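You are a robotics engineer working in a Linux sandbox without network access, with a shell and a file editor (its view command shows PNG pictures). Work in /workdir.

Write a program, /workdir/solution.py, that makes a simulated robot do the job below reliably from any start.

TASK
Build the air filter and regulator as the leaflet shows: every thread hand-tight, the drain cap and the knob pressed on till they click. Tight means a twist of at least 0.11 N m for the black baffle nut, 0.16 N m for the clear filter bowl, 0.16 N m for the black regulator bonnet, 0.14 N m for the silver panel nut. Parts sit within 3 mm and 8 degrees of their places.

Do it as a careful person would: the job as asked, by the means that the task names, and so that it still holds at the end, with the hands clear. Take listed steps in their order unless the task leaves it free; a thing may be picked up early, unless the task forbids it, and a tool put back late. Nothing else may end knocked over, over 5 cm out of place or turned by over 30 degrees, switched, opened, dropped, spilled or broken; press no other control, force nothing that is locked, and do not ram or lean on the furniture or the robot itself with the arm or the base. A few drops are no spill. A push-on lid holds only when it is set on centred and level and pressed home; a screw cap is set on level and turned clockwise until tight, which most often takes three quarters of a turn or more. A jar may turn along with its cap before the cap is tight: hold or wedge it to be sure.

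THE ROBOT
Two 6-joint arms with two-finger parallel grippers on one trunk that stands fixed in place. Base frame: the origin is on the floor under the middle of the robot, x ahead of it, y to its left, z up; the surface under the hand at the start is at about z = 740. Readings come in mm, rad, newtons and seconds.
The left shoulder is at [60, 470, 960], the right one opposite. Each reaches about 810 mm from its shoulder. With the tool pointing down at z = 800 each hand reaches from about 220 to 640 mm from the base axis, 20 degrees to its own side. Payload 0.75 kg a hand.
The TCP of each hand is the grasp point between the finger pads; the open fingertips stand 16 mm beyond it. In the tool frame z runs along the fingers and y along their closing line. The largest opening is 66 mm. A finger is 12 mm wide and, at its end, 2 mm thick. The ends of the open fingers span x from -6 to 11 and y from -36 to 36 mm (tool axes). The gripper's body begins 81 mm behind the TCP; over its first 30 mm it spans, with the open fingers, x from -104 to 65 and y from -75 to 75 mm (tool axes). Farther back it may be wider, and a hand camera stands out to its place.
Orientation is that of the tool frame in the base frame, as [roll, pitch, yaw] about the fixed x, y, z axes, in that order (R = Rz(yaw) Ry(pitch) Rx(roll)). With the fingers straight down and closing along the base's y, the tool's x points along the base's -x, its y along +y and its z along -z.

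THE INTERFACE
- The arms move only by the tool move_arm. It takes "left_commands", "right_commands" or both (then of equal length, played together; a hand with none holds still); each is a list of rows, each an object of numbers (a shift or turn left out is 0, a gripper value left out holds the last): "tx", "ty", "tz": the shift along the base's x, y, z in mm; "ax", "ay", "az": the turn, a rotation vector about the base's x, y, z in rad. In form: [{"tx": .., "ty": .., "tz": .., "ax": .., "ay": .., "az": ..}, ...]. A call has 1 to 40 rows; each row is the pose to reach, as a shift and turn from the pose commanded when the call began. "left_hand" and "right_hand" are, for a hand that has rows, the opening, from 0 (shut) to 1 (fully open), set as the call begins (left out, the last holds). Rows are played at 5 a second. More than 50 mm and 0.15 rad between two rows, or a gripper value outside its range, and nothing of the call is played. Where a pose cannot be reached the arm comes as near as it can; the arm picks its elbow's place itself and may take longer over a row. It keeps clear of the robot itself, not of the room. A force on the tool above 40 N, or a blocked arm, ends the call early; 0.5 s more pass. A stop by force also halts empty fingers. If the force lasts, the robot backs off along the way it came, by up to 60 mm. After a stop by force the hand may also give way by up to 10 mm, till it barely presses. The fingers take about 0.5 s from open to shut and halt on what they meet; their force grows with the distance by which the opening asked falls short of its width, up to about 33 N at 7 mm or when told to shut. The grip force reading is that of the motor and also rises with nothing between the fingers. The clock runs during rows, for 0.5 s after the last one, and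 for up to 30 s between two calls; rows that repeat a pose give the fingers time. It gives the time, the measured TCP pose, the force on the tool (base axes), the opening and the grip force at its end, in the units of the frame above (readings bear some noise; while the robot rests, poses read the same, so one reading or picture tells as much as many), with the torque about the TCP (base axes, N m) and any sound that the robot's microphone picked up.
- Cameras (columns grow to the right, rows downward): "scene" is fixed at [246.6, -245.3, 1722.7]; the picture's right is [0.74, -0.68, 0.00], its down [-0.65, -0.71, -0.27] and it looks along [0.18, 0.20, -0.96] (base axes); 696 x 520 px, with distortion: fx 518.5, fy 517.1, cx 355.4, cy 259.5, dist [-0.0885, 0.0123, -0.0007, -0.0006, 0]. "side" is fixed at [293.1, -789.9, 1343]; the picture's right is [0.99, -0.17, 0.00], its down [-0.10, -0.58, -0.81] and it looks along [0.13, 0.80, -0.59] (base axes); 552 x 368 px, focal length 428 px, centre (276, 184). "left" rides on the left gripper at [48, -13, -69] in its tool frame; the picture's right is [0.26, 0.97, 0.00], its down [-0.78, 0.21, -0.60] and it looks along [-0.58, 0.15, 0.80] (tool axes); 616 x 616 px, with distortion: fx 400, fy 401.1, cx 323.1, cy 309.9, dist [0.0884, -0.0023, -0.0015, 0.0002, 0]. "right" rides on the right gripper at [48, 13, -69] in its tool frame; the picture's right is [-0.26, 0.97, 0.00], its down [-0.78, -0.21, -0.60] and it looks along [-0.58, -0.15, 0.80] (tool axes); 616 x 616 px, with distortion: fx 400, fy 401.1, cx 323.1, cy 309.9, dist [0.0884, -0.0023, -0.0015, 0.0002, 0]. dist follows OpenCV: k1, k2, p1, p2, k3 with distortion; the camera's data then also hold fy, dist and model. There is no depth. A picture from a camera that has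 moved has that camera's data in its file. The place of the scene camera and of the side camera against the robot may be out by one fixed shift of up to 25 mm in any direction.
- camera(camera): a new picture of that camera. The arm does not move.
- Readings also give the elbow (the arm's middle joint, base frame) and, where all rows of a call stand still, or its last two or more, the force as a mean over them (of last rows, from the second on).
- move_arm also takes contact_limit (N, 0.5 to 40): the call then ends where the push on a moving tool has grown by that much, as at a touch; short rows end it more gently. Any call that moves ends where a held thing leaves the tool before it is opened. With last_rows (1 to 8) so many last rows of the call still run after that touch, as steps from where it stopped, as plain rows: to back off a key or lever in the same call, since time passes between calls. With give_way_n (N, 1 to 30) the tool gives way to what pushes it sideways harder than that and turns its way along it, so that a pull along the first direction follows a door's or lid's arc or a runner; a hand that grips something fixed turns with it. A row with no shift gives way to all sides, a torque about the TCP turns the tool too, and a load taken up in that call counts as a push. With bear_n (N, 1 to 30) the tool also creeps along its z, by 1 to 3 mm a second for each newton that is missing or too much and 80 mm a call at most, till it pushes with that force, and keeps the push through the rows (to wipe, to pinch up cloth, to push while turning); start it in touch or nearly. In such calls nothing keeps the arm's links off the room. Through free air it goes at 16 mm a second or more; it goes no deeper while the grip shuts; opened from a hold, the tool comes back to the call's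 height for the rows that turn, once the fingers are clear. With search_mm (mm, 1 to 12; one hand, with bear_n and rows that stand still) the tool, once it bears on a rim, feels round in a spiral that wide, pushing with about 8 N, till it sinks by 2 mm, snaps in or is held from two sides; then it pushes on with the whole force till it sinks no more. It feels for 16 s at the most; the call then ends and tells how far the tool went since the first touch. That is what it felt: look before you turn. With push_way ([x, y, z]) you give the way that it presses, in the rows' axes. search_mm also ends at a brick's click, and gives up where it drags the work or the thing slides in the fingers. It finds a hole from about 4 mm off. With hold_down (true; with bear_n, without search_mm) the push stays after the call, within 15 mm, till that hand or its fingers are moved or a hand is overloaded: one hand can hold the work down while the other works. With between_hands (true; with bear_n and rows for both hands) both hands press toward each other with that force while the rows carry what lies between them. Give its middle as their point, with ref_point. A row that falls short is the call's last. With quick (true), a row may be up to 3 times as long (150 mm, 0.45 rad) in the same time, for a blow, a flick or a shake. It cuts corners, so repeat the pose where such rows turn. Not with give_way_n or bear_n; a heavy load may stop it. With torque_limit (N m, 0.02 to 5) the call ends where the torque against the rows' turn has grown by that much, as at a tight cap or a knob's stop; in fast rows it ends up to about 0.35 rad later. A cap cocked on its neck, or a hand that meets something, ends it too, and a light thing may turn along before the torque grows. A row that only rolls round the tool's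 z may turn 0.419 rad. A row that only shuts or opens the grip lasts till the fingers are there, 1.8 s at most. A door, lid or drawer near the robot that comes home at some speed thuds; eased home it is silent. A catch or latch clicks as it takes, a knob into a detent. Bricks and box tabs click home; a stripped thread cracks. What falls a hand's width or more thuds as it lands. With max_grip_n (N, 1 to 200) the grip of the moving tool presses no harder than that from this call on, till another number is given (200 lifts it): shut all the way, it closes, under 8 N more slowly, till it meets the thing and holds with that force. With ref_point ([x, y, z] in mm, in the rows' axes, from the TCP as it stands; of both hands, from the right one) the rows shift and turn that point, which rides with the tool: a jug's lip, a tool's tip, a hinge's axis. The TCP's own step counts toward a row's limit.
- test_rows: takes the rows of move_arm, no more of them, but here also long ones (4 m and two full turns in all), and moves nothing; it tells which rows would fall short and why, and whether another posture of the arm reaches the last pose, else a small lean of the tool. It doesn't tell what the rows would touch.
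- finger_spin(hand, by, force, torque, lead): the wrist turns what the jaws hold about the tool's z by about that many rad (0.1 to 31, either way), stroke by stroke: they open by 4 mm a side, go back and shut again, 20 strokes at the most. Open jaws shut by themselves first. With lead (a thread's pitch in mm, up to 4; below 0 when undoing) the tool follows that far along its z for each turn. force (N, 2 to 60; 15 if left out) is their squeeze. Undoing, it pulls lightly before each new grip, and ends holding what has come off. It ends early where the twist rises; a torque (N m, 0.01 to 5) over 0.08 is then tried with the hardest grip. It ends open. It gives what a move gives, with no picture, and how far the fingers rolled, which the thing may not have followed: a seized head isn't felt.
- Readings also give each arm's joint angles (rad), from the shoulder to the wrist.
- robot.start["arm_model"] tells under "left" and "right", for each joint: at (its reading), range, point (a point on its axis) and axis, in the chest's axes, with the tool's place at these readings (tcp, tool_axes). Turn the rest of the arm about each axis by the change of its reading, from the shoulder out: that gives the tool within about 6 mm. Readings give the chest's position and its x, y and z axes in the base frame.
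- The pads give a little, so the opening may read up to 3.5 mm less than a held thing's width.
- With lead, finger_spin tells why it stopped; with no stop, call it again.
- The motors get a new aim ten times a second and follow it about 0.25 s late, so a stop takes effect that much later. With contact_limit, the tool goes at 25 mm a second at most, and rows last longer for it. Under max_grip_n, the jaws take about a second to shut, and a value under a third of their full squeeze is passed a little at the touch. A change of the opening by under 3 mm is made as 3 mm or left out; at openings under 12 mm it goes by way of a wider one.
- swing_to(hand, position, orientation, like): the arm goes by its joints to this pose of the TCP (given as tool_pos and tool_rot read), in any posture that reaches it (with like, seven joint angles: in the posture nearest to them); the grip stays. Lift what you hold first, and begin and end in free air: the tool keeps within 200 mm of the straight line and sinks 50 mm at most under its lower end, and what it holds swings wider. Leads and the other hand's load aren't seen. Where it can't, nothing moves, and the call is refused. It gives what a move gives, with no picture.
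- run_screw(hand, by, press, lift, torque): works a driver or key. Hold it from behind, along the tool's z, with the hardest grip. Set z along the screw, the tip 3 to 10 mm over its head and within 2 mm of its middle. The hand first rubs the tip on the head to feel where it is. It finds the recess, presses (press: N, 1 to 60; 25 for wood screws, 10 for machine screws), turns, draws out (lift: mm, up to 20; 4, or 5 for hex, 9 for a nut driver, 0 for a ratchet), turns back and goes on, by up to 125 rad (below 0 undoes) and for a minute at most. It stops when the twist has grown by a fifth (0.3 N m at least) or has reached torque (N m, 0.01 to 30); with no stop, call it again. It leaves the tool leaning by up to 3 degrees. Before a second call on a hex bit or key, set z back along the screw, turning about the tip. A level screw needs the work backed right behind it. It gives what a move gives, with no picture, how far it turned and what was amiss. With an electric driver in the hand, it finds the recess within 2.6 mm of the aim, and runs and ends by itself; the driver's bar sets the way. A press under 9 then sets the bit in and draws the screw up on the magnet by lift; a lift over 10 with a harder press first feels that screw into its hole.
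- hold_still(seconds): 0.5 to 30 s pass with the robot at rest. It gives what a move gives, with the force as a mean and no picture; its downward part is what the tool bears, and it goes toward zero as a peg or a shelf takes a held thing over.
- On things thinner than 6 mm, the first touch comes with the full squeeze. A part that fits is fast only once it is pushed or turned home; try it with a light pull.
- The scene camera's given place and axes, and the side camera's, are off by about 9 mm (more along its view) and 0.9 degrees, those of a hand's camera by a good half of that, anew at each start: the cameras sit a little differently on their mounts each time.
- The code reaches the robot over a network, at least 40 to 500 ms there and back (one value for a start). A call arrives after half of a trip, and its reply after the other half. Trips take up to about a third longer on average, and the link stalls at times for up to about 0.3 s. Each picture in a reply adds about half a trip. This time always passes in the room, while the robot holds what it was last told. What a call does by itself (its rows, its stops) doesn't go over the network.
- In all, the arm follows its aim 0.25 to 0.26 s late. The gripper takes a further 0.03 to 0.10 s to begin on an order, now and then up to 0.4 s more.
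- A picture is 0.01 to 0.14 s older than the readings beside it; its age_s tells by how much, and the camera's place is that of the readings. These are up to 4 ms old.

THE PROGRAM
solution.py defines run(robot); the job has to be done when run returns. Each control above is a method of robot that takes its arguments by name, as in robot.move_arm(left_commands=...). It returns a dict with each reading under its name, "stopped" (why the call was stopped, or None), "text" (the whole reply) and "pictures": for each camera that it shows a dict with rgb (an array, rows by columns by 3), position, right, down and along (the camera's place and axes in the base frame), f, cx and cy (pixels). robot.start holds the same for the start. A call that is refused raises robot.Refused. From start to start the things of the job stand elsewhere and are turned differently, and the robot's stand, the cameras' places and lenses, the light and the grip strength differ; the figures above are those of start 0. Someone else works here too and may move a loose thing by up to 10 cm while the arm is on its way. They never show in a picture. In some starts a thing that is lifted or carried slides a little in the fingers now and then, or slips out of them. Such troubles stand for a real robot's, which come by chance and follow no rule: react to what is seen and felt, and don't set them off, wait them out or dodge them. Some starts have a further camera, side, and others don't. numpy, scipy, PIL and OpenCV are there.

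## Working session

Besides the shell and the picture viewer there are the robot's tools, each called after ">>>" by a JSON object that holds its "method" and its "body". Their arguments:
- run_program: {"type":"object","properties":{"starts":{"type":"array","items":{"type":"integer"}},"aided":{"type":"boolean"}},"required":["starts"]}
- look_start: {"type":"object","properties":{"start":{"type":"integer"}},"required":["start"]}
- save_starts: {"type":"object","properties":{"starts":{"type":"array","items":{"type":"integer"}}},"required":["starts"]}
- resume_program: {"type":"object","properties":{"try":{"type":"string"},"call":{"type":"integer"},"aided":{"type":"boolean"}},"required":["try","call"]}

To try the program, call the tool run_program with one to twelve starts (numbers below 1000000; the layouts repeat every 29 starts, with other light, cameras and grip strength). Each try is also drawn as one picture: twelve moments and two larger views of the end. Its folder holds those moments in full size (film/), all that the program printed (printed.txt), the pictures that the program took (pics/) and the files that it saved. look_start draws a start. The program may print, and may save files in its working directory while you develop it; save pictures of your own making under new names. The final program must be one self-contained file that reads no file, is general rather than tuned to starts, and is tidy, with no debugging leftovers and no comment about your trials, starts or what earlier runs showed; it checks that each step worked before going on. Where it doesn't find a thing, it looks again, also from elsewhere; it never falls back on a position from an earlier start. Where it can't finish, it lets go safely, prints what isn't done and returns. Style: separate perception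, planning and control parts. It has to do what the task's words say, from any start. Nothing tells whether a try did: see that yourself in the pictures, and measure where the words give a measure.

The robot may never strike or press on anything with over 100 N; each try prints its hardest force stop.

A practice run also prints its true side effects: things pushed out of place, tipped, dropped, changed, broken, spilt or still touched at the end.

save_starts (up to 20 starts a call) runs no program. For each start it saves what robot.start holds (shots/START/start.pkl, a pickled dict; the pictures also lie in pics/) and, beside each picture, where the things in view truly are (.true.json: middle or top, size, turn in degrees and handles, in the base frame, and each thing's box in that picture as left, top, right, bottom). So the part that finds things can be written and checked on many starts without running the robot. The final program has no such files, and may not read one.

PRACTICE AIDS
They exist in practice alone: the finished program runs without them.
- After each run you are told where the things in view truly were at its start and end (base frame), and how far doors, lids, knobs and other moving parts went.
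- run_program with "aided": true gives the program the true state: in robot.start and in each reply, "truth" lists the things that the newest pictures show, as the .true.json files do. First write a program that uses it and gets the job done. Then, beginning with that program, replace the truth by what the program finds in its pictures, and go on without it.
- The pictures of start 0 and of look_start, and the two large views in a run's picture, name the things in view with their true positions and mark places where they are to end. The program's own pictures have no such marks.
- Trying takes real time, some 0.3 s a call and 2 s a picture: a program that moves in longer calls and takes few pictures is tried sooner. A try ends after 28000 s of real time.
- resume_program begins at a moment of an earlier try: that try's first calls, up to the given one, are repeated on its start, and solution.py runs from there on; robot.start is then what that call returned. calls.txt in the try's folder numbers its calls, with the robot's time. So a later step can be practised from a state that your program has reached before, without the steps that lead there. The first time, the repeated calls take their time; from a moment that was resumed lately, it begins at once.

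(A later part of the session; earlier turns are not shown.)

View /workdir/v/a.png

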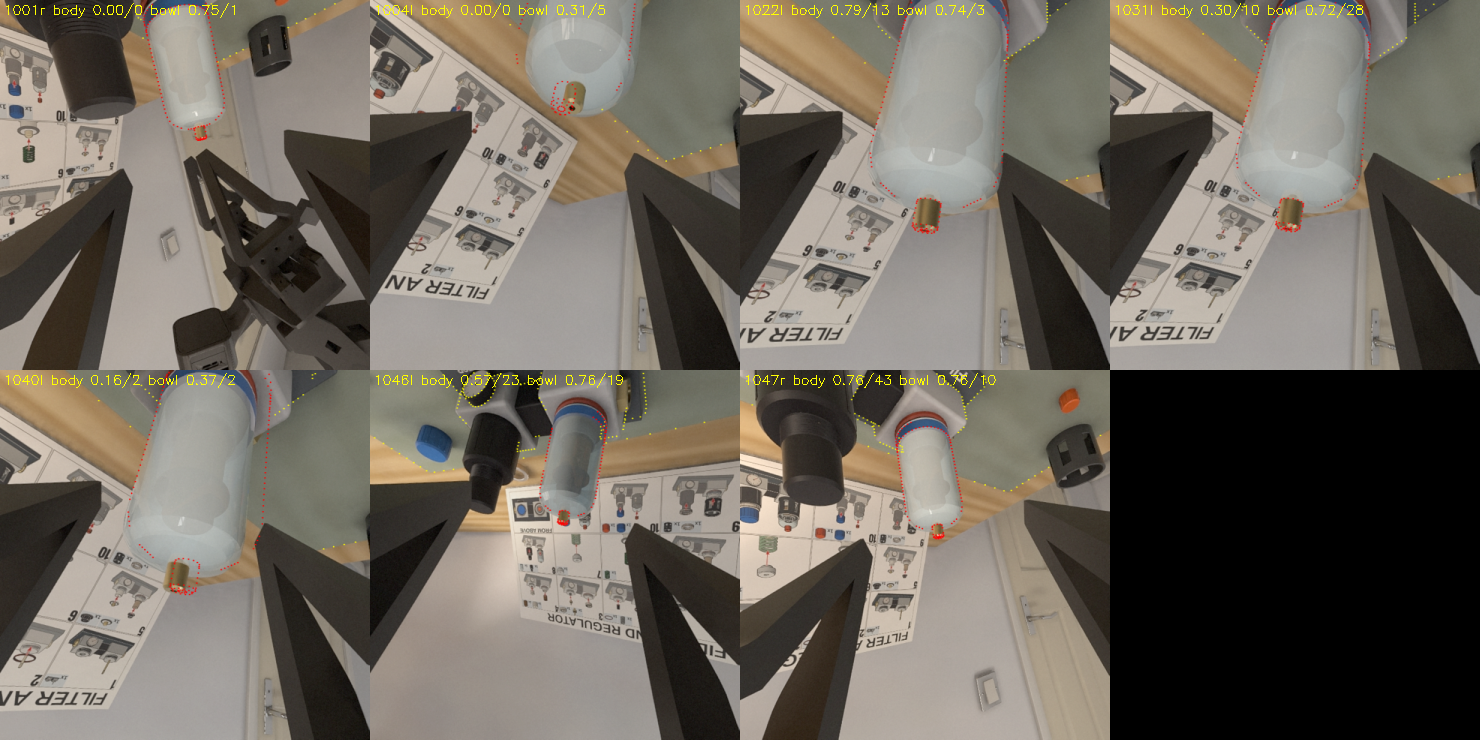

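```bash
cd /workdir && wc -l src/*.py && ls && df -h . | tail -1
```

```text
   103 src/00_head.py
    68 src/10_robot.py
   223 src/20_shapes.py
   217 src/25_picture.py
   155 src/30_belief.py
   138 src/35_catalog.py
   187 src/40_scene.py
   369 src/45_finding.py
   352 src/50_planning.py
   140 src/60_control.py
   124 src/65_search.py
   226 src/70_handling.py
   151 src/80_job.py
  2453 total
dev
geo.py
lib.py
mk.sh
pics
runs
sheet.py
shots
solution.py
src
src_037
src_039
start0
tr.sh
v
/dev/vda        252G  4.2G   77G   6% /
```

```bash
cd /workdir && cat src/70_handling.py
```

```text
# =====================================================================================
# Control: taking parts, carrying them and setting them on
# =====================================================================================

class Handler(Crew):
    SLIDE = np.array([1.5, 0.3, 2.0, 0.012, 0.05, 0.012])  # of a part in the fingers, in the tool's axes

    def pick(self, part, grasp):
        arm, kind = self.arms[grasp.hand], part.kind
        top = max(column[-1] for column in kind.shape.columns(part.pose))
        over = top - apply(part.pose, UP * grasp.hold.height)[2]
        self.make_way(arm)
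        arm.set_fingers(grasp.opening)
        arm.fly(shifted(part.pose @ grasp.tool, UP * (over + 35)))
        for height in (over + 12, 4):
            if not self.look([arm], part):
                raise Setback("it is not where it was")
            arm.slide(shifted(part.pose @ grasp.tool, UP * height), stride=8)
        self.look([arm], part)
        arm.reach(part.pose @ grasp.tool)
        arm.set_fingers(0, kind.squeeze)
        self.trace("pick", grasp, arm.model.opening)
        if not arm.grips(grasp.hold):
            raise Setback("the fingers did not get hold of it")
        arm.held, arm.grasp = part, grasp
        self.scene.pinched(arm.hand, part, grasp.pinch, grasp.hold.width)
        arm.slide(shifted(arm.pose, UP * 25), stride=8)
        self.find_held(arm, [arm])

    def find_held(self, arm, lookers):
        """Sees how a part sits in the fingers, where it may have slid."""
        pictures = self.pictures(lookers)
        for scale in (1, 3):
            arm.model.pinch.loosen(scale * self.SLIDE)
            if self.scene.sight_in(pictures, arm.held, 0.55):
                self.trace("held", scale, difference(arm.model.pinch.correction, np.eye(4)))
                return pictures
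        raise Setback("it does not show between the fingers")

    def bring(self, arm, goal, **how):
        arm.slide(aligned(arm.pose, arm.held.pose, goal), **how)

    def carry(self, arm, grasp, goal):
        tool = goal @ grasp.tool
        arm.fly(aligned(tool, tool @ arm.held.seen_from(arm.model.tool), goal))

    def release(self, arm):
        part, arm.held = arm.held, None
        self.scene.let_go(part, (0.7, 0.7, 1.5, 0.02, 0.02, 0))
        arm.set_fingers(arm.grasp.opening)
        arm.slide(shifted(arm.pose, UP * 30), stride=8)

    def set_down(self, arm, grasp, goal):
        self.make_way(arm)
        self.carry(arm, grasp, shifted(goal, 25 * UP))
        arm.model.pinch.loosen(self.SLIDE)
        self.look([arm], arm.held)
        self.bring(arm, shifted(goal, 5 * UP), stride=8)
        self.bring(arm, shifted(goal, -0.5 * UP), stride=2, learn=0)
        self.release(arm)

    def watch(self, arm, kind):
        """Sets the other hand's camera to look at a seat, about along the closing line of the hand over it."""
        helper, point = self.other(arm), self.scene.seat_of(kind, kind.entry)[:3, 3]
        aside = wrap(2 * (np.arctan2(*arm.pose[1::-1, 1]) - heading_to(helper.hand, point))) / 2
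        way_down = shifted(arm.pose, np.outer(np.linspace(kind.seat - kind.entry - 20, 0, 3, False), UP))
        helper.set_fingers(FULL_OPENING)
        helper.fly(plan_view(self.scene, helper.hand, point, 215, 0.35, np.clip(aside, -0.35, 0.35), way_down))

    def set_on(self, arm, grasp):
        """Lowers the held part onto its seat and leaves it. Where it catches, it is tried again a little aside."""
        part, kind, scene = arm.held, arm.held.kind, self.scene
        self.carry(arm, grasp, scene.seat_of(kind, kind.entry + 20))
        self.watch(arm, kind)
        level, catches = kind.entry, []
        for _ in range(9):
            aside = next_try(catches)
            self.line_up(arm, level, aside)
            if self.lower(arm, level, aside) or level < kind.entry - 15 and len(catches) > 2:
                return self.release(arm)
            reached = kind.seat + scene.on_seat(part)[0][2]
            if reached < level - 4:
                level, catches = reached, []
            catches.append(difference(part.pose, way_in(scene, kind, level))[:2])
            arm.slide(shifted(arm.pose, 9 * UP), stride=4, learn=0)
        raise Setback("it does not go on")

    def line_up(self, arm, level, aside):
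        """Brings the held part, under both cameras, to just above a level of its way in."""
        part, guide = arm.held, self.scene.guide_of(arm.held.kind)
        for above, tolerance in ((9, 3), (3.5, 1.2)):
            pictures = self.find_held(arm, [arm, self.other(arm)])
            if guide and level == part.kind.entry:
                self.scene.sight_in(pictures, guide)
            goal = shifted(way_in(self.scene, part.kind, level + above), aside)
            arm.reach(aligned(arm.pose, part.pose, goal), tolerance, 2 * tolerance)
        self.trace("at", aside[:2], self.off(part), guide and self.off(guide))

    def lower(self, arm, level, aside):
        """Lowers the held part step by step from a level, and says whether it went all the way."""
        part, kind, scene = arm.held, arm.held.kind, self.scene
        last = kind.seat + kind.proud + kind.drop + (-1 if kind.twist else 1.2)
        heights = np.r_[np.arange(level - 5, last + 5, -10), last + 3, last]
        for height in heights:
            self.bring(arm, shifted(way_in(scene, kind, height), aside), stride=3, learn=0)
            if height in heights[[0, -2]]:
                arm.model.pinch.loosen(self.SLIDE / 2)
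                self.look([arm, self.other(arm)], part)
            self.trace("down", height, self.off(part), arm.reply[arm.hand + "_ft_force"])
            if kind.seat + scene.on_seat(part)[0][2] > height + (3.2 if height == heights[0] else 4):
                return False
        return True


# =====================================================================================
# Control: making parts fast
# =====================================================================================

class Turning:
    """Turns a part down its thread stroke by stroke, until the motors show its twist."""

    def __init__(self, crew, part):
        self.crew, self.scene, self.part, self.kind = crew, crew.scene, part, part.kind
        self.stroke = plan_stroke(self.scene, part)
        self.arm, self.hold = crew.arms[self.stroke[0].hand], self.stroke[0].hold

    @property
    def gap(self):
        return self.scene.on_seat(self.part)[0][2]

    def tools(self, grasps, higher=0.0):
        pose = self.scene.seat_of(self.kind, self.kind.seat + self.gap + higher)
        return np.array([pose @ grasp.tool for grasp in grasps])

    def stages(self, length):
        """Turns the hand on by stages while it stays on the axis, giving the index reached and the torque."""
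        for reached in range(length, len(self.stroke), length):
            path = self.tools(self.stroke[reached + 1 - length:reached + 1], -0.7)
            self.arm.follow(self.arm.model.angles_for(path), rest=0, learn=0)
            yield reached, self.arm.reply[self.arm.hand + "_wrist_torque"][2]
            if np.linalg.norm(difference(self.arm.pose, path[-1])[:2]) > 3.5:
                break

    def go_back(self, reached):
        self.arm.set_fingers(self.stroke[0].opening)
        self.arm.follow(self.arm.model.angles_for(self.tools(self.stroke[reached - 1::-1])))

    def turn_once(self, grip, idle):
        """One stroke. Says whether it met the twist, beyond the idle torques of a stroke with open fingers."""
        self.arm.set_fingers(0, grip)
        if not self.arm.grips(self.hold):
            raise Setback("the fingers did not get hold of it")
        twists = []
        for reached, torque in self.stages(3 if self.gap < 2.5 or len(self.stroke) < 19 else 6):
            twists.append(torque - np.interp(reached, *idle))
            tight = (twists[-1] > 1.25 * self.kind.twist + 0.04
                     or sum(twists[-3:]) > 3 * (1.1 * self.kind.twist + 0.015))
            if tight:
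                break
        self.crew.trace("turn", grip, self.gap, np.round(100 * np.array(twists)).tolist(), self.arm.model.opening)
        self.go_back(reached)
        self.part.loosen((0.1, 0.1, 0.7, 0.002, 0.002, 0))
        self.scene.jolt(0.3)
        return tight

    def tighten(self):
        """Says whether the twist was felt. Else the part is down and turns no farther in a hard grip."""
        arm, clear = self.arm, self.kind.height - self.hold.height + 12
        self.crew.trace("stroke", self.stroke[0], len(self.stroke))
        self.crew.make_way(arm)
        arm.set_fingers(self.stroke[0].opening)
        arm.fly(self.tools(self.stroke, clear)[0])
        self.crew.look([arm], self.part)
        arm.reach(self.tools(self.stroke)[0])
        idle = np.array(list(self.stages(3))).T
        self.go_back(int(idle[0, -1]))
        firm = seated = 0
        for count in range(60):
            grip = (7.5 + max(seated - 3, 0)) * self.kind.twist / (self.hold.width / 1000)
            running = self.gap > 1.4 and count < 22 and not firm
            firm = firm + 1 if self.turn_once(min(grip, 16) if running else grip, idle) else 0
            if (firm or count % 2 or self.gap < 2) and not self.crew.look([arm], self.part) and self.gap > 2:
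                raise Setback("it is no longer on its thread")
            seated += self.gap < 0.5
            if firm >= 2 or seated > 8:
                break
        arm.slide(self.tools(self.stroke, clear)[0], stride=8)
        self.crew.trace("tight", firm, self.crew.off(self.part), self.crew.tz(self.kind))
        if self.gap > 1.5:
            raise Setback("it does not run down its thread")
        return firm >= 2


def press(crew, part):
    """Presses a part down with the fingertips: a ring until it is seated, a cap harder and harder until it clicks."""
    kind, scene, grasp = part.kind, crew.scene, plan_push(crew.scene, part)
    arm = crew.arms[grasp.hand]

    def tool(above):
        return shifted(scene.seat_of(kind, kind.seat + above), scene.on_seat(part)[0] * [0.5, 0.5, 0]) @ grasp.tool

    crew.make_way(arm)
    arm.set_fingers(grasp.opening)
    arm.fly(tool(kind.proud + 25))
    crew.look([arm], part)
    arm.slide(tool(kind.proud + 8), stride=8)
    crew.look([arm], part)
    arm.reach(tool(kind.proud + 3))
    arm.clicked = False
    arm.slide(tool(0), stride=2, learn=0)
    touch = arm.aim
    for _ in range(12 if kind.clicks else 3):
        crew.trace("push", difference(arm.pose, tool(0))[:3], arm.reply[arm.hand + "_ft_force"])
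        if arm.clicked or arm.reply[arm.hand + "_ft_force"][2] > 33:
            break
        arm.push(3, grasp.pinch, apply(tool(0), grasp.pinch))
    arm.play([touch], pace=10)
    arm.slide(tool(kind.proud + 25), stride=8)
    scene.jolt(0.3)
    part.lies(scene.body, frame(kind.axis + UP * kind.seat), (0.5, 0.5, 2, 0.04, 0.04, 0))
    seen = crew.look([arm], part)
    crew.trace("pressed", grasp, seen, crew.off(part), crew.tz(kind))
    if not arm.clicked and not (seen and scene.on_seat(part)[0][2] < (0.4 if kind.clicks else 2)):
        raise Setback("it did not go home")
```

```bash
cd /workdir && cat src/80_job.py
```

```text
# =====================================================================================
# The job
# =====================================================================================

class Job(Handler):
    TRIES = 8

    def __init__(self, robot):
        super().__init__(robot)
        self.upset, self.setbacks = False, 0

    def work(self):
        for step in (self.build, self.empty_hands):
            try:
                step()
            except (Setback, self.robot.Refused) as trouble:
                print(f"Stopped: {trouble}")
        undone = [part.kind.name for part in self.scene.parts if not part.home]
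        print("Not done: " + ", ".join(undone) if undone else "All parts are home.")

    def build(self):
        parts = self.scene.parts
        self.persist("getting ready", self.wake)
        self.persist("looking round", self.search, parts)
        for part in parts:
            self.persist(part.kind.name, self.clear, part, tries=4, needed=False)
        for count, part in enumerate(parts, 1):
            self.check(count - 1)
            self.persist(part.kind.name, self.mount, parts[:count])

    def persist(self, name, step, *arguments, tries=TRIES, needed=True):
        """Does a step, and after each setback empties its hands and tries again."""
        for _ in range(tries):
            try:
                if self.upset:
                    self.empty_hands()
                return step(*arguments)
            except (Setback, self.robot.Refused) as trouble:
                print(f"Setback, {name}: {trouble}")
                self.upset, self.setbacks = True, self.setbacks + 1
                self.scene.jolt(1.5)
        if needed:
            raise Setback(f"gave up on: {name}")

    def clear(self, part):
        """Moves a part to an open place while it can still be reached."""
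        if part.known and plan_clearing(self.scene, part):
            self.locate(part)
            carry = plan_clearing(self.scene, part)
            if carry:
                self.move(part, carry)

    def mount(self, parts):
        """Sees to it that these parts are home, in their order."""
        for part in parts:
            if not part.home:
                self.fetch(part)
                self.check("on%d" % parts.index(part))
            if part.home:
                continue
            if part.kind.push:
                press(self, part)
            elif not Turning(self, part).tighten():
                print(f"The {part.kind.name} is down and turns no farther, but its twist could not be felt.")
            part.home = True

    def fetch(self, part):
        """Brings a part from wherever it is onto its seat."""
        for _ in range(6):
            self.locate(part)
            if not part.on:
                carry = plan_carry(self.scene, part)
                if carry is None:
                    self.move_neighbour(part)
                else:
                    self.move(part, carry)
            if part.on:
                return
        raise Setback("it does not get to its seat")

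    def locate(self, part):
        """Finds where a part is now. One that was set on, and shows nowhere else, is taken to be there still."""
        looks = [partial(self.search, [part], 1.5 * self.LIKELY if part.on else self.POSSIBLE), partial(self.examine, part)]
        if self.scene.over_seat(part):
            looks.reverse()
        if not any(look() for look in looks) and not self.examine(part, whole_body=True):
            if not part.on:
                raise Setback("it is nowhere to be seen")
            self.scene.suppose_seated(part)
        self.scene.judge(part)

    def move(self, part, carry):
        scene, arm = self.scene, self.arms[carry.take.hand]
        self.trace("carry", part.kind.name, carry.to_seat, carry.cost, carry.leave, self.off(part))
        if carry.to_seat and not scene.over_seat(part):
            self.review(part.kind.axis)
        self.pick(part, carry.take)
        if not carry.to_seat:
            return self.set_down(arm, carry.leave, carry.goal.pose)
        self.set_on(arm, carry.leave)
        part.on = True
        if not scene.shows_seated(self.pictures(self.arms.values()), part):
            self.locate(part)
        scene.judge(part)
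        self.trace("on", part.on, self.off(part), self.tz(part.kind))

    def move_neighbour(self, part):
        """Makes room for the fingers by taking away the nearest loose part."""
        def gap(other):
            return np.linalg.norm(other.middle - part.middle) - other.kind.reach - part.kind.reach

        near = [other for other in self.scene.parts if other is not part and other.known and not other.on]
        for other in takewhile(lambda other: gap(other) < 80, sorted(near, key=gap)):
            self.locate(other)
            carry = plan_carry(self.scene, other, to_seat=False)
            if carry:
                return self.move(other, carry)
        raise Setback("there is no way to take it")

    def review(self, axis):
        """Checks that the loose parts on top of a stack still sit as they should."""
        stack = [part for part in self.scene.parts if part.on and part.kind.axis is axis]
        for part in reversed(stack):
            if part.shaken and not part.kind.proud:
                self.locate(part)
            if part.on:
                break
        if not all(part.on for part in stack):
            raise Setback("an earlier part has shifted")

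    def empty_hands(self):
        """Puts a held part down on the mat, and brings both hands clear."""
        arms = list(self.arms.values())[::-1 if self.setbacks % 2 else 1]
        for arm in arms:
            if arm.held is None:
                arm.set_fingers(min(arm.model.opening + 10, FULL_OPENING))
                continue
            arm.set_fingers(0, arm.held.kind.squeeze)
            if arm.model.opening > 0.4 * min(arm.grasp.hold.width, 8):
                self.set_down(arm, *plan_putting_down(self.scene, arm.held, arm.grasp))
            else:
                self.release(arm)
        for arm in arms:
            self.make_way(arm)
        self.upset = False


def run(robot):
    Job(robot).work()
```

```bash
cd /workdir && cat src/00_head.py src/10_robot.py src/60_control.py src/65_search.py
```

```text
"""Assemble the air filter and regulator shown on the leaflet."""
from dataclasses import dataclass, replace
from functools import cached_property, lru_cache, partial, reduce
from itertools import accumulate, product, takewhile

import cv2
import numpy as np
from scipy.spatial import ConvexHull, KDTree
from scipy.spatial.transform import Rotation


class Setback(Exception):
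    """A step did not go as planned."""


# =====================================================================================
# Geometry (mm, rad; poses are 4 x 4 matrices)
# =====================================================================================

UP = np.array([0.0, 0.0, 1.0])
GOLDEN_ANGLE = np.pi * (3 - np.sqrt(5))


def unit(v):
    v = np.asarray(v, float)
    return v / np.maximum(np.linalg.norm(v, axis=-1, keepdims=True), 1e-12)


def turn(rotvec):
    return cv2.Rodrigues(np.asarray(rotvec, float))[0]


def turn_of(rotation):
    return Rotation.from_matrix(rotation).as_rotvec()


def about_axis(axis, angles):
    """The rotation about a coordinate axis, for one angle or many."""
    a, b = (axis + 1) % 3, (axis + 2) % 3
    rotation = np.zeros(np.shape(angles) + (3, 3))
    rotation[..., axis, axis] = 1
    rotation[..., a, a] = rotation[..., b, b] = np.cos(angles)
    rotation[..., b, a] = np.sin(angles)
    rotation[..., a, b] = -rotation[..., b, a]
    return rotation


about_x, about_y, about_z = (partial(about_axis, axis) for axis in range(3))


def turn_between(a, b):
    """The smallest rotation that takes the direction a to the direction b."""
    axis = np.cross(a, b)
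    if np.linalg.norm(axis) < 1e-9:
        return np.eye(3) if np.dot(a, b) > 0 else turn(np.pi * unit(np.cross(a, [0.6, 0.8, 0.1])))
    return turn(unit(axis) * angle_between(a, b))


def angle_between(a, b):
    return float(np.arctan2(np.linalg.norm(np.cross(a, b)), np.dot(a, b)))


def wrap(angle):
    return (angle + np.pi) % (2 * np.pi) - np.pi


def frame(position=(0, 0, 0), rotation=np.eye(3)):
    pose = np.zeros(np.broadcast_shapes(np.shape(position)[:-1], np.shape(rotation)[:-2]) + (4, 4))
    pose[..., :3, :3], pose[..., :3, 3], pose[..., 3, 3] = rotation, position, 1
    return pose


def inverse(pose):
    back = np.swapaxes(pose[..., :3, :3], -1, -2)
    return frame(-(back @ pose[..., :3, 3:])[..., 0], back)


def apply(pose, points):
    return np.asarray(points, float) @ pose[:3, :3].T + pose[:3, 3]


def pointing(position, way):
    """The frame whose z points this way and whose y is level."""
    return frame(position, about_z(np.arctan2(way[1], way[0])) @ about_y(angle_between(way, UP)))


def nudged(pose, step):
    """The pose shifted by step[:3] and turned about its origin by step[3:], in outer axes."""
    return frame(pose[:3, 3] + step[:3], turn(step[3:]) @ pose[:3, :3])


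def shifted(pose, shift):
    return frame(pose[..., :3, 3] + shift, pose[..., :3, :3])


def difference(pose, origin):
    """The step for which nudged(origin, step) is pose."""
    return np.r_[pose[:3, 3] - origin[:3, 3], turn_of(pose[:3, :3] @ origin[:3, :3].T)]


def swung(pose, pivot, rotation):
    """The pose turned about a point."""
    return frame(pivot + rotation @ (pose[:3, 3] - pivot), rotation @ pose[:3, :3])


# =====================================================================================
# The robot's arms
# =====================================================================================

HANDS = ("left", "right")
OTHER = {"left": "right", "right": "left"}
UPPER_ARM, FOREARM, WRIST_TO_TCP, ELBOW_BEND = 305.85, 300.0, 199.75, 0.196
SHOULDER = {"left": np.array([60.0, 470.0, 960.0]), "right": np.array([60.0, -470.0, 960.0])}
SENSE = {"left": -1.0, "right": 1.0}
JOINT_RANGE = np.array([[-2.9, -1.6, 0.5, -2.9, 0.2, -3.0], [2.9, 1.205, 2.85, 2.9, 2.1, 3.0]])
STIFFNESS = np.array([43, 265, 300, 78, 105, 16])  # N m per rad
LEAST_BEND = 0.3
FULL_OPENING = 66.0


def joint_steps(hand, joints):
    """The frame of each joint in that of the joint before it, and last the tool's."""
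    waist, shoulder, elbow, forearm, wrist, roll = np.moveaxis(joints, -1, 0)
    sense = SENSE[hand]
    return [frame(SHOULDER[hand], about_z(sense * waist)),
            frame(rotation=about_y(shoulder + ELBOW_BEND)),
            frame((0, 0, UPPER_ARM), about_y(elbow - ELBOW_BEND)),
            frame((0, 0, FOREARM), about_z(sense * forearm)),
            frame(rotation=about_y(wrist)),
            frame(rotation=about_z(sense * roll)),
            frame((0, 0, WRIST_TO_TCP))]


def tool_at(hand, joints):
    return reduce(np.matmul, joint_steps(hand, joints))


def joints_for(hand, tools):
    """The joint angles for one tool pose or many. Where it is too far, the arm stretches toward it."""
    x, y, z = np.moveaxis(tools[..., :3, 3] - tools[..., :3, 2] * WRIST_TO_TCP - SHOULDER[hand], -1, 0)
    bend = np.arccos(np.clip((x * x + y * y + z * z - UPPER_ARM ** 2 - FOREARM ** 2)
                             / (2 * UPPER_ARM * FOREARM), -1, np.cos(LEAST_BEND)))
    heading = np.arctan2(y, x)
    lean = (np.arctan2(np.hypot(x, y), z)
            - np.arctan2(FOREARM * np.sin(bend), UPPER_ARM + FOREARM * np.cos(bend)))
    rest = about_y(-lean - bend) @ about_z(-heading) @ tools[..., :3, :3]
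    sense = SENSE[hand]
    return np.stack([sense * heading, lean - ELBOW_BEND, bend + ELBOW_BEND,
                     sense * np.arctan2(rest[..., 1, 2], rest[..., 0, 2]),
                     np.arccos(np.clip(rest[..., 2, 2], -1, 1)),
                     sense * np.arctan2(rest[..., 2, 1], -rest[..., 2, 0])], -1)


def joint_room(joints):
    """How far the joints are from the nearest end of their ranges."""
    return np.minimum(joints - JOINT_RANGE[0], JOINT_RANGE[1] - joints).min(-1)


def tool_jacobian(hand, joints):
    tool = tool_at(hand, joints)
    return np.array([difference(near, tool) for near in tool_at(hand, joints + 1e-5 * np.eye(6))]).T / 1e-5


def tool_axes(heading, tilt):
    """The tool pointing down, then tilted toward the heading, with its closing line level."""
    return about_z(heading) @ about_y(np.pi - tilt)


def read_pose(reply, hand):
    rotation = Rotation.from_euler("xyz", reply[hand + "_tool_rot"]).as_matrix()
    return frame(reply[hand + "_tool_pos"], rotation)


# =====================================================================================
# Control: the arms
# =====================================================================================

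def usual_lags(angles):
    """How far each joint rests from its aim after falling, and after rising."""
    out = (UPPER_ARM * np.sin(angles[1] + ELBOW_BEND) + FOREARM * np.sin(angles[1] + angles[2])) / 1000
    return np.array([[3, 8 + 73 * out, 13.5, 3, 3.5, 3.2], [-2.4, -9 + 28 * out, 0, -3, -2.5, -3]]) / 1000


class Arm:
    """Moves a hand to true poses. Each joint trails its aim by a lag that depends on the way
    it last moved, so the aim is led by that much, and the lags are learnt as it goes."""

    def __init__(self, robot, scene, hand):
        self.robot, self.scene, self.hand, self.model = robot, scene, hand, scene.hands[hand]
        self.learnt = np.zeros((2, 6))
        self.aim, self.reply, self.adrift, self.clicked = None, robot.start, True, False
        self.held = self.grasp = None

    @property
    def pose(self):
        return self.model.tool.pose

    @property
    def parked(self):
        return np.linalg.norm(self.pose[:3, 3] - parking(self.hand)[:3, 3]) < 40

    @property
    def slack_aim(self):
        """The aim that urges the joints neither way from where they are."""
        return self.model.angles - (usual_lags(self.model.angles) + self.learnt).mean(0)

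    def take(self, reply):
        self.reply = reply
        self.clicked |= any(sound in reply["text"] for sound in ("heard: snap", "heard: click"))
        self.scene.follow(reply)

    def look(self):
        return Picture(self.robot.camera(camera=self.hand)["pictures"][self.hand])

    def swing(self, angles):
        """Goes through free air to these angles, after which the aim is known exactly."""
        tool = tool_at(self.hand, angles)
        place = {"position": tool[:3, 3].round(1).tolist(),
                 "orientation": Rotation.from_matrix(tool[:3, :3]).as_euler("xyz").round(3).tolist()}
        self.take(self.robot.swing_to(hand=self.hand, like=np.insert(angles, 2, 0).tolist(), **place))
        rotation = Rotation.from_euler("xyz", place["orientation"]).as_matrix()
        self.aim, self.adrift = joints_for(self.hand, frame(place["position"], rotation)), False

    def paced(self, aims, pace):
        """The aims with more in between, so that no row is too long."""
        rows, last = [], self.aim
        for aim in aims:
            for count in range(1, 200):
                between = np.linspace(last, aim, count + 1)
                tools = tool_at(self.hand, between)
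                steps = np.array([difference(*pair) for pair in zip(tools[1:], tools)])
                if (np.linalg.norm(steps.reshape(-1, 2, 3), axis=2) < [pace, 0.14]).all():
                    break
            rows.extend(between[1:])
            last = aim
        return rows

    def play(self, aims, pace=45, **options):
        aims = self.paced(aims, pace)
        while aims:
            origin = tool_at(self.hand, self.aim)
            steps = (difference(tool_at(self.hand, aim), origin) for aim in aims[:40])
            rows = [dict(zip(("tx", "ty", "tz", "ax", "ay", "az"), step.tolist()))
                    for step in takewhile(lambda step: np.linalg.norm(step[3:]) < 2.8, steps)]
            self.take(self.robot.move_arm(**{self.hand + "_commands": rows}, **options))
            self.aim, aims = aims[len(rows) - 1], aims[len(rows):]
            if any(words in self.reply["text"] for words in ("commanded pose is now", "out of reach")):
                self.aim, self.adrift = self.slack_aim, True
                raise Setback(self.reply["stopped"] or "the arm fell short")

    def follow(self, path, rest=2, pace=45, learn=0.3, **options):
        """Leads the joints along a path of angles. Nothing should be learnt from one that ends in touch."""
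        last, joints = self.model.angles, np.arange(6)
        lag, rising, asked, aims = last - self.aim, np.zeros(6, int), np.zeros(6, bool), []
        for angles in path:
            moving = np.abs(angles - last) > 3e-4
            rising, asked = np.where(moving, angles > last, rising), asked | moving
            wanted = np.where(asked, (usual_lags(angles) + self.learnt)[rising, joints], lag)
            if np.abs(wanted - lag).max() > 0.012:
                aims.append(last - lag - 0.8 * (wanted - lag))
            lag, last = wanted, np.where(moving, angles, last)
            aims.append(last - lag)
        self.play(aims + aims[-1:] * rest, pace, **options)
        if not self.adrift:
            self.learnt[rising, joints] += learn * asked * np.clip(self.model.angles - last, -0.01, 0.01)

    def slide(self, goal, stride=20.0, **how):
        """Moves the tool in a straight line."""
        start = self.pose
        step = difference(goal, start)
        count = int(max(np.linalg.norm(step[:3]) / stride, np.linalg.norm(step[3:]) / 0.12)) + 1
        line = np.array([nudged(start, step * share) for share in np.arange(1, count + 1) / count])
        self.follow(self.model.angles_for(line), **how)

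    def reach(self, goal, aside=0.9, higher=1.0):
        """Slides through free air until the tool is very near the goal."""
        for _ in range(4):
            miss = difference(self.pose, goal)
            if np.hypot(*miss[:2]) < aside and abs(miss[2]) < higher and np.linalg.norm(miss[3:]) < 0.025:
                break
            self.slide(goal, stride=8)
            self.trace(difference(self.pose, goal))

    def push(self, force, point, over):
        """Adds a downward force at a point of the tool, by straining each joint as much as that
        takes, and steers the point back over a place."""
        jacobian = tool_jacobian(self.hand, self.model.angles)
        wrench = -force / 1000 * np.r_[UP, np.cross(self.pose[:3, :3] @ point, UP)]
        astray = np.r_[(apply(self.pose, point) - over)[:2], np.zeros(4)]
        self.play([self.aim + jacobian.T @ wrench / STIFFNESS - 0.5 * np.linalg.solve(jacobian, astray)] * 3, pace=4)

    def fly(self, goal):
        height = cruise_height(self.scene, self.held)
        if self.adrift:
            self.slide(shifted(self.pose, UP * max(height - self.pose[2, 3], 0)))
            self.swing(np.clip(self.model.angles, *JOINT_RANGE))
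        self.follow(flight(self.model, goal, height))

    def park(self):
        if not self.parked:
            self.fly(parking(self.hand))

    def grips(self, hold):
        """Whether the shut fingers are about as far apart as this hold makes them."""
        return max(hold.width - 4.5, 0.8) < self.model.opening < hold.width + 4

    def set_fingers(self, opening, force=200):
        if abs(opening - self.model.opening) < 1 and self.held is None:
            return
        self.play([self.slack_aim] * (7 if force < 200 else 3),
                  **{self.hand + "_hand": float(opening / FULL_OPENING), "max_grip_n": force})


# =====================================================================================
# Control: looking for things
# =====================================================================================

class Crew:
    """Both arms, and the looking that they do."""

    SURE, LIKELY, POSSIBLE = 0.45, 0.22, 0.1
    LOW_VIEWS = [(220, 0.55, 0), (200, 0.35, 0.6), (215, 0.8, 0.2), (200, 0.45, -0.2)]  # distance, elevation, aside
    HIGH_VIEWS = [(290, 0.9, 0.1), (270, 1.1, 0.6), (290, 0.75, -0.2)]

    def __init__(self, robot):
        self.robot, self.scene = robot, Scene(robot.start)
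        self.arms = {hand: Arm(robot, self.scene, hand) for hand in HANDS}

    def other(self, arm):
        return self.arms[OTHER[arm.hand]]

    def make_way(self, arm):
        """Parks the other arm, and this one first if it is in that one's way."""
        other = self.other(arm)
        if not other.parked and not flight_is_clear(self.scene, other.hand, parking(other.hand)):
            arm.park()
        other.park()

    def pictures(self, arms):
        """New pictures by hand, from which it has been taken in where the body and the mat are."""
        pictures = {arm.hand: arm.look() for arm in arms}
        self.scene.sight_in(pictures, self.scene.body, 0.6)
        self.scene.sight_in(pictures, self.scene.mat, 0.7)
        return pictures

    def look(self, arms, part):
        """Takes in where a part is, and says how many of these hands' cameras showed it as expected."""
        return self.scene.sight_in(self.pictures(arms), part)

    def wake(self):
        """Finds how the cameras sit on the hands, where the body is, and how true the arms are."""
        scene = self.scene
        for hand, arm in self.arms.items():
            mounted = scene.sight_fingers(hand, Picture(self.robot.start["pictures"][hand]))
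            arm.swing(joints_for(hand, parking(hand)))
            if not mounted:
                scene.sight_fingers(hand, arm.look())
        if not any(scene.sight_body_from_afar(Picture(self.robot.camera(camera="scene")["pictures"]["scene"]))
                   for _ in range(3)):
            raise Setback("the body is nowhere to be seen")
        for hand, arm in self.arms.items():
            self.make_way(arm)
            for distance, elevation, aside in ((330, 1.0, 0), (250, 0.6, -0.8)):
                arm.fly(plan_view(scene, hand, apply(scene.body.pose, 50 * UP), distance, elevation, aside * SENSE[hand]))
                picture = self.pictures([arm])[hand]
            arm.model.mat_colour = Clutter(scene, hand, picture).mat_colour

    def view(self, spot, distance, elevation, aside=0.0):
        """What a camera sees of a spot in the mat's frame."""
        point = apply(self.scene.mat.pose, spot)
        arm = min(self.arms.values(), key=lambda arm: np.linalg.norm(point - SHOULDER[arm.hand]))
        self.make_way(arm)
        arm.set_fingers(FULL_OPENING)
        arm.fly(plan_view(self.scene, arm.hand, point, distance, elevation, aside))
        return Clutter(self.scene, arm.hand, self.pictures([arm])[arm.hand])

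    def search(self, parts, least=POSSIBLE):
        """Looks for parts on the mat and table, first where they were, until each has shown well
        or no place is left. Says whether all were found."""
        scene, kinds = self.scene, [part.kind for part in parts]
        last = [apply(inverse(scene.mat.pose), part.middle) * [1, 1, 0] for part in parts if part.known]
        for part in parts:
            part.known = False
        spots, finds, leads = search_spots(), [], list(last)
        for _ in range(20 + len(parts)):
            chosen = sorted_out(finds, self.POSSIBLE)
            doubtful = [find.middle for find in chosen if not find.close and (find.merit < self.SURE or last)]
            all_likely = sum(find.merit > max(self.LIKELY, least) for find in chosen) == len(parts)
            if leads or doubtful and (all_likely or not len(spots)):
                spot = leads.pop() if leads else doubtful[-1]
                clutter = self.view(spot, 175, 1.1)
                finds = [find for find in finds if np.linalg.norm((find.middle - spot)[:2]) > 25]
                for find in clutter.finds(kinds, closely=spot):
                    find.close = np.linalg.norm((find.middle - spot)[:2]) < 45
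                    finds.append(find)
            elif len(spots) and not all_likely:
                spot = next_spot(spots, last)
                clutter = self.view(spot, 320, 1.35)
                finds += clutter.finds(kinds)
                spots = spots[~clutter.shows(spots, 20) & (np.linalg.norm(spots - spot, axis=1) > 50)]
            else:
                break
        for find in sorted_out(finds, least):
            parts[kinds.index(find.rest.kind)].lies(scene.mat, find.pose, find.rest.spread)
        self.trace("found", self.found(parts, finds))
        return all(part.known for part in parts)

    def surround(self, point, distance, elevation, aside):
        """Pictures of a point from both sides."""
        self.make_way(self.arms[HANDS[0]])
        for hand, arm in self.arms.items():
            arm.set_fingers(FULL_OPENING)
            arm.fly(plan_view(self.scene, hand, point, distance, elevation, aside * SENSE[hand]))
        return self.pictures(self.arms.values())

    def examine(self, part, whole_body=False):
        """Looks for a part on and about its seat, or anywhere on the body, and says whether it showed.
        Any pose but the usual one has to be borne out by further pictures."""
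        scene, lead = self.scene, None
        cells = Hunt.cells_on_body(part.kind) if whole_body else Hunt.cells_over(part.kind)
        point = apply(scene.body.pose, np.mean(cells, 0) if whole_body else cells[0] - 14 * UP)
        scene.suppose_seated(part)
        for view in self.HIGH_VIEWS if whole_body else self.LOW_VIEWS:
            pictures = self.surround(point, *view)
            shown = scene.confirms(pictures, part)
            if not shown and lead is not None:
                part.lies(scene.body, lead, np.repeat([1.5, 0.08], 3))
                shown = scene.confirms(pictures, part)
            self.trace("examined", part.kind.name, shown, self.off(part), self.tz(part.kind))
            if shown:
                return True
            lead = Hunt(scene, part, pictures).best(cells)
            scene.suppose_seated(part)
        part.known = False
        return False
```

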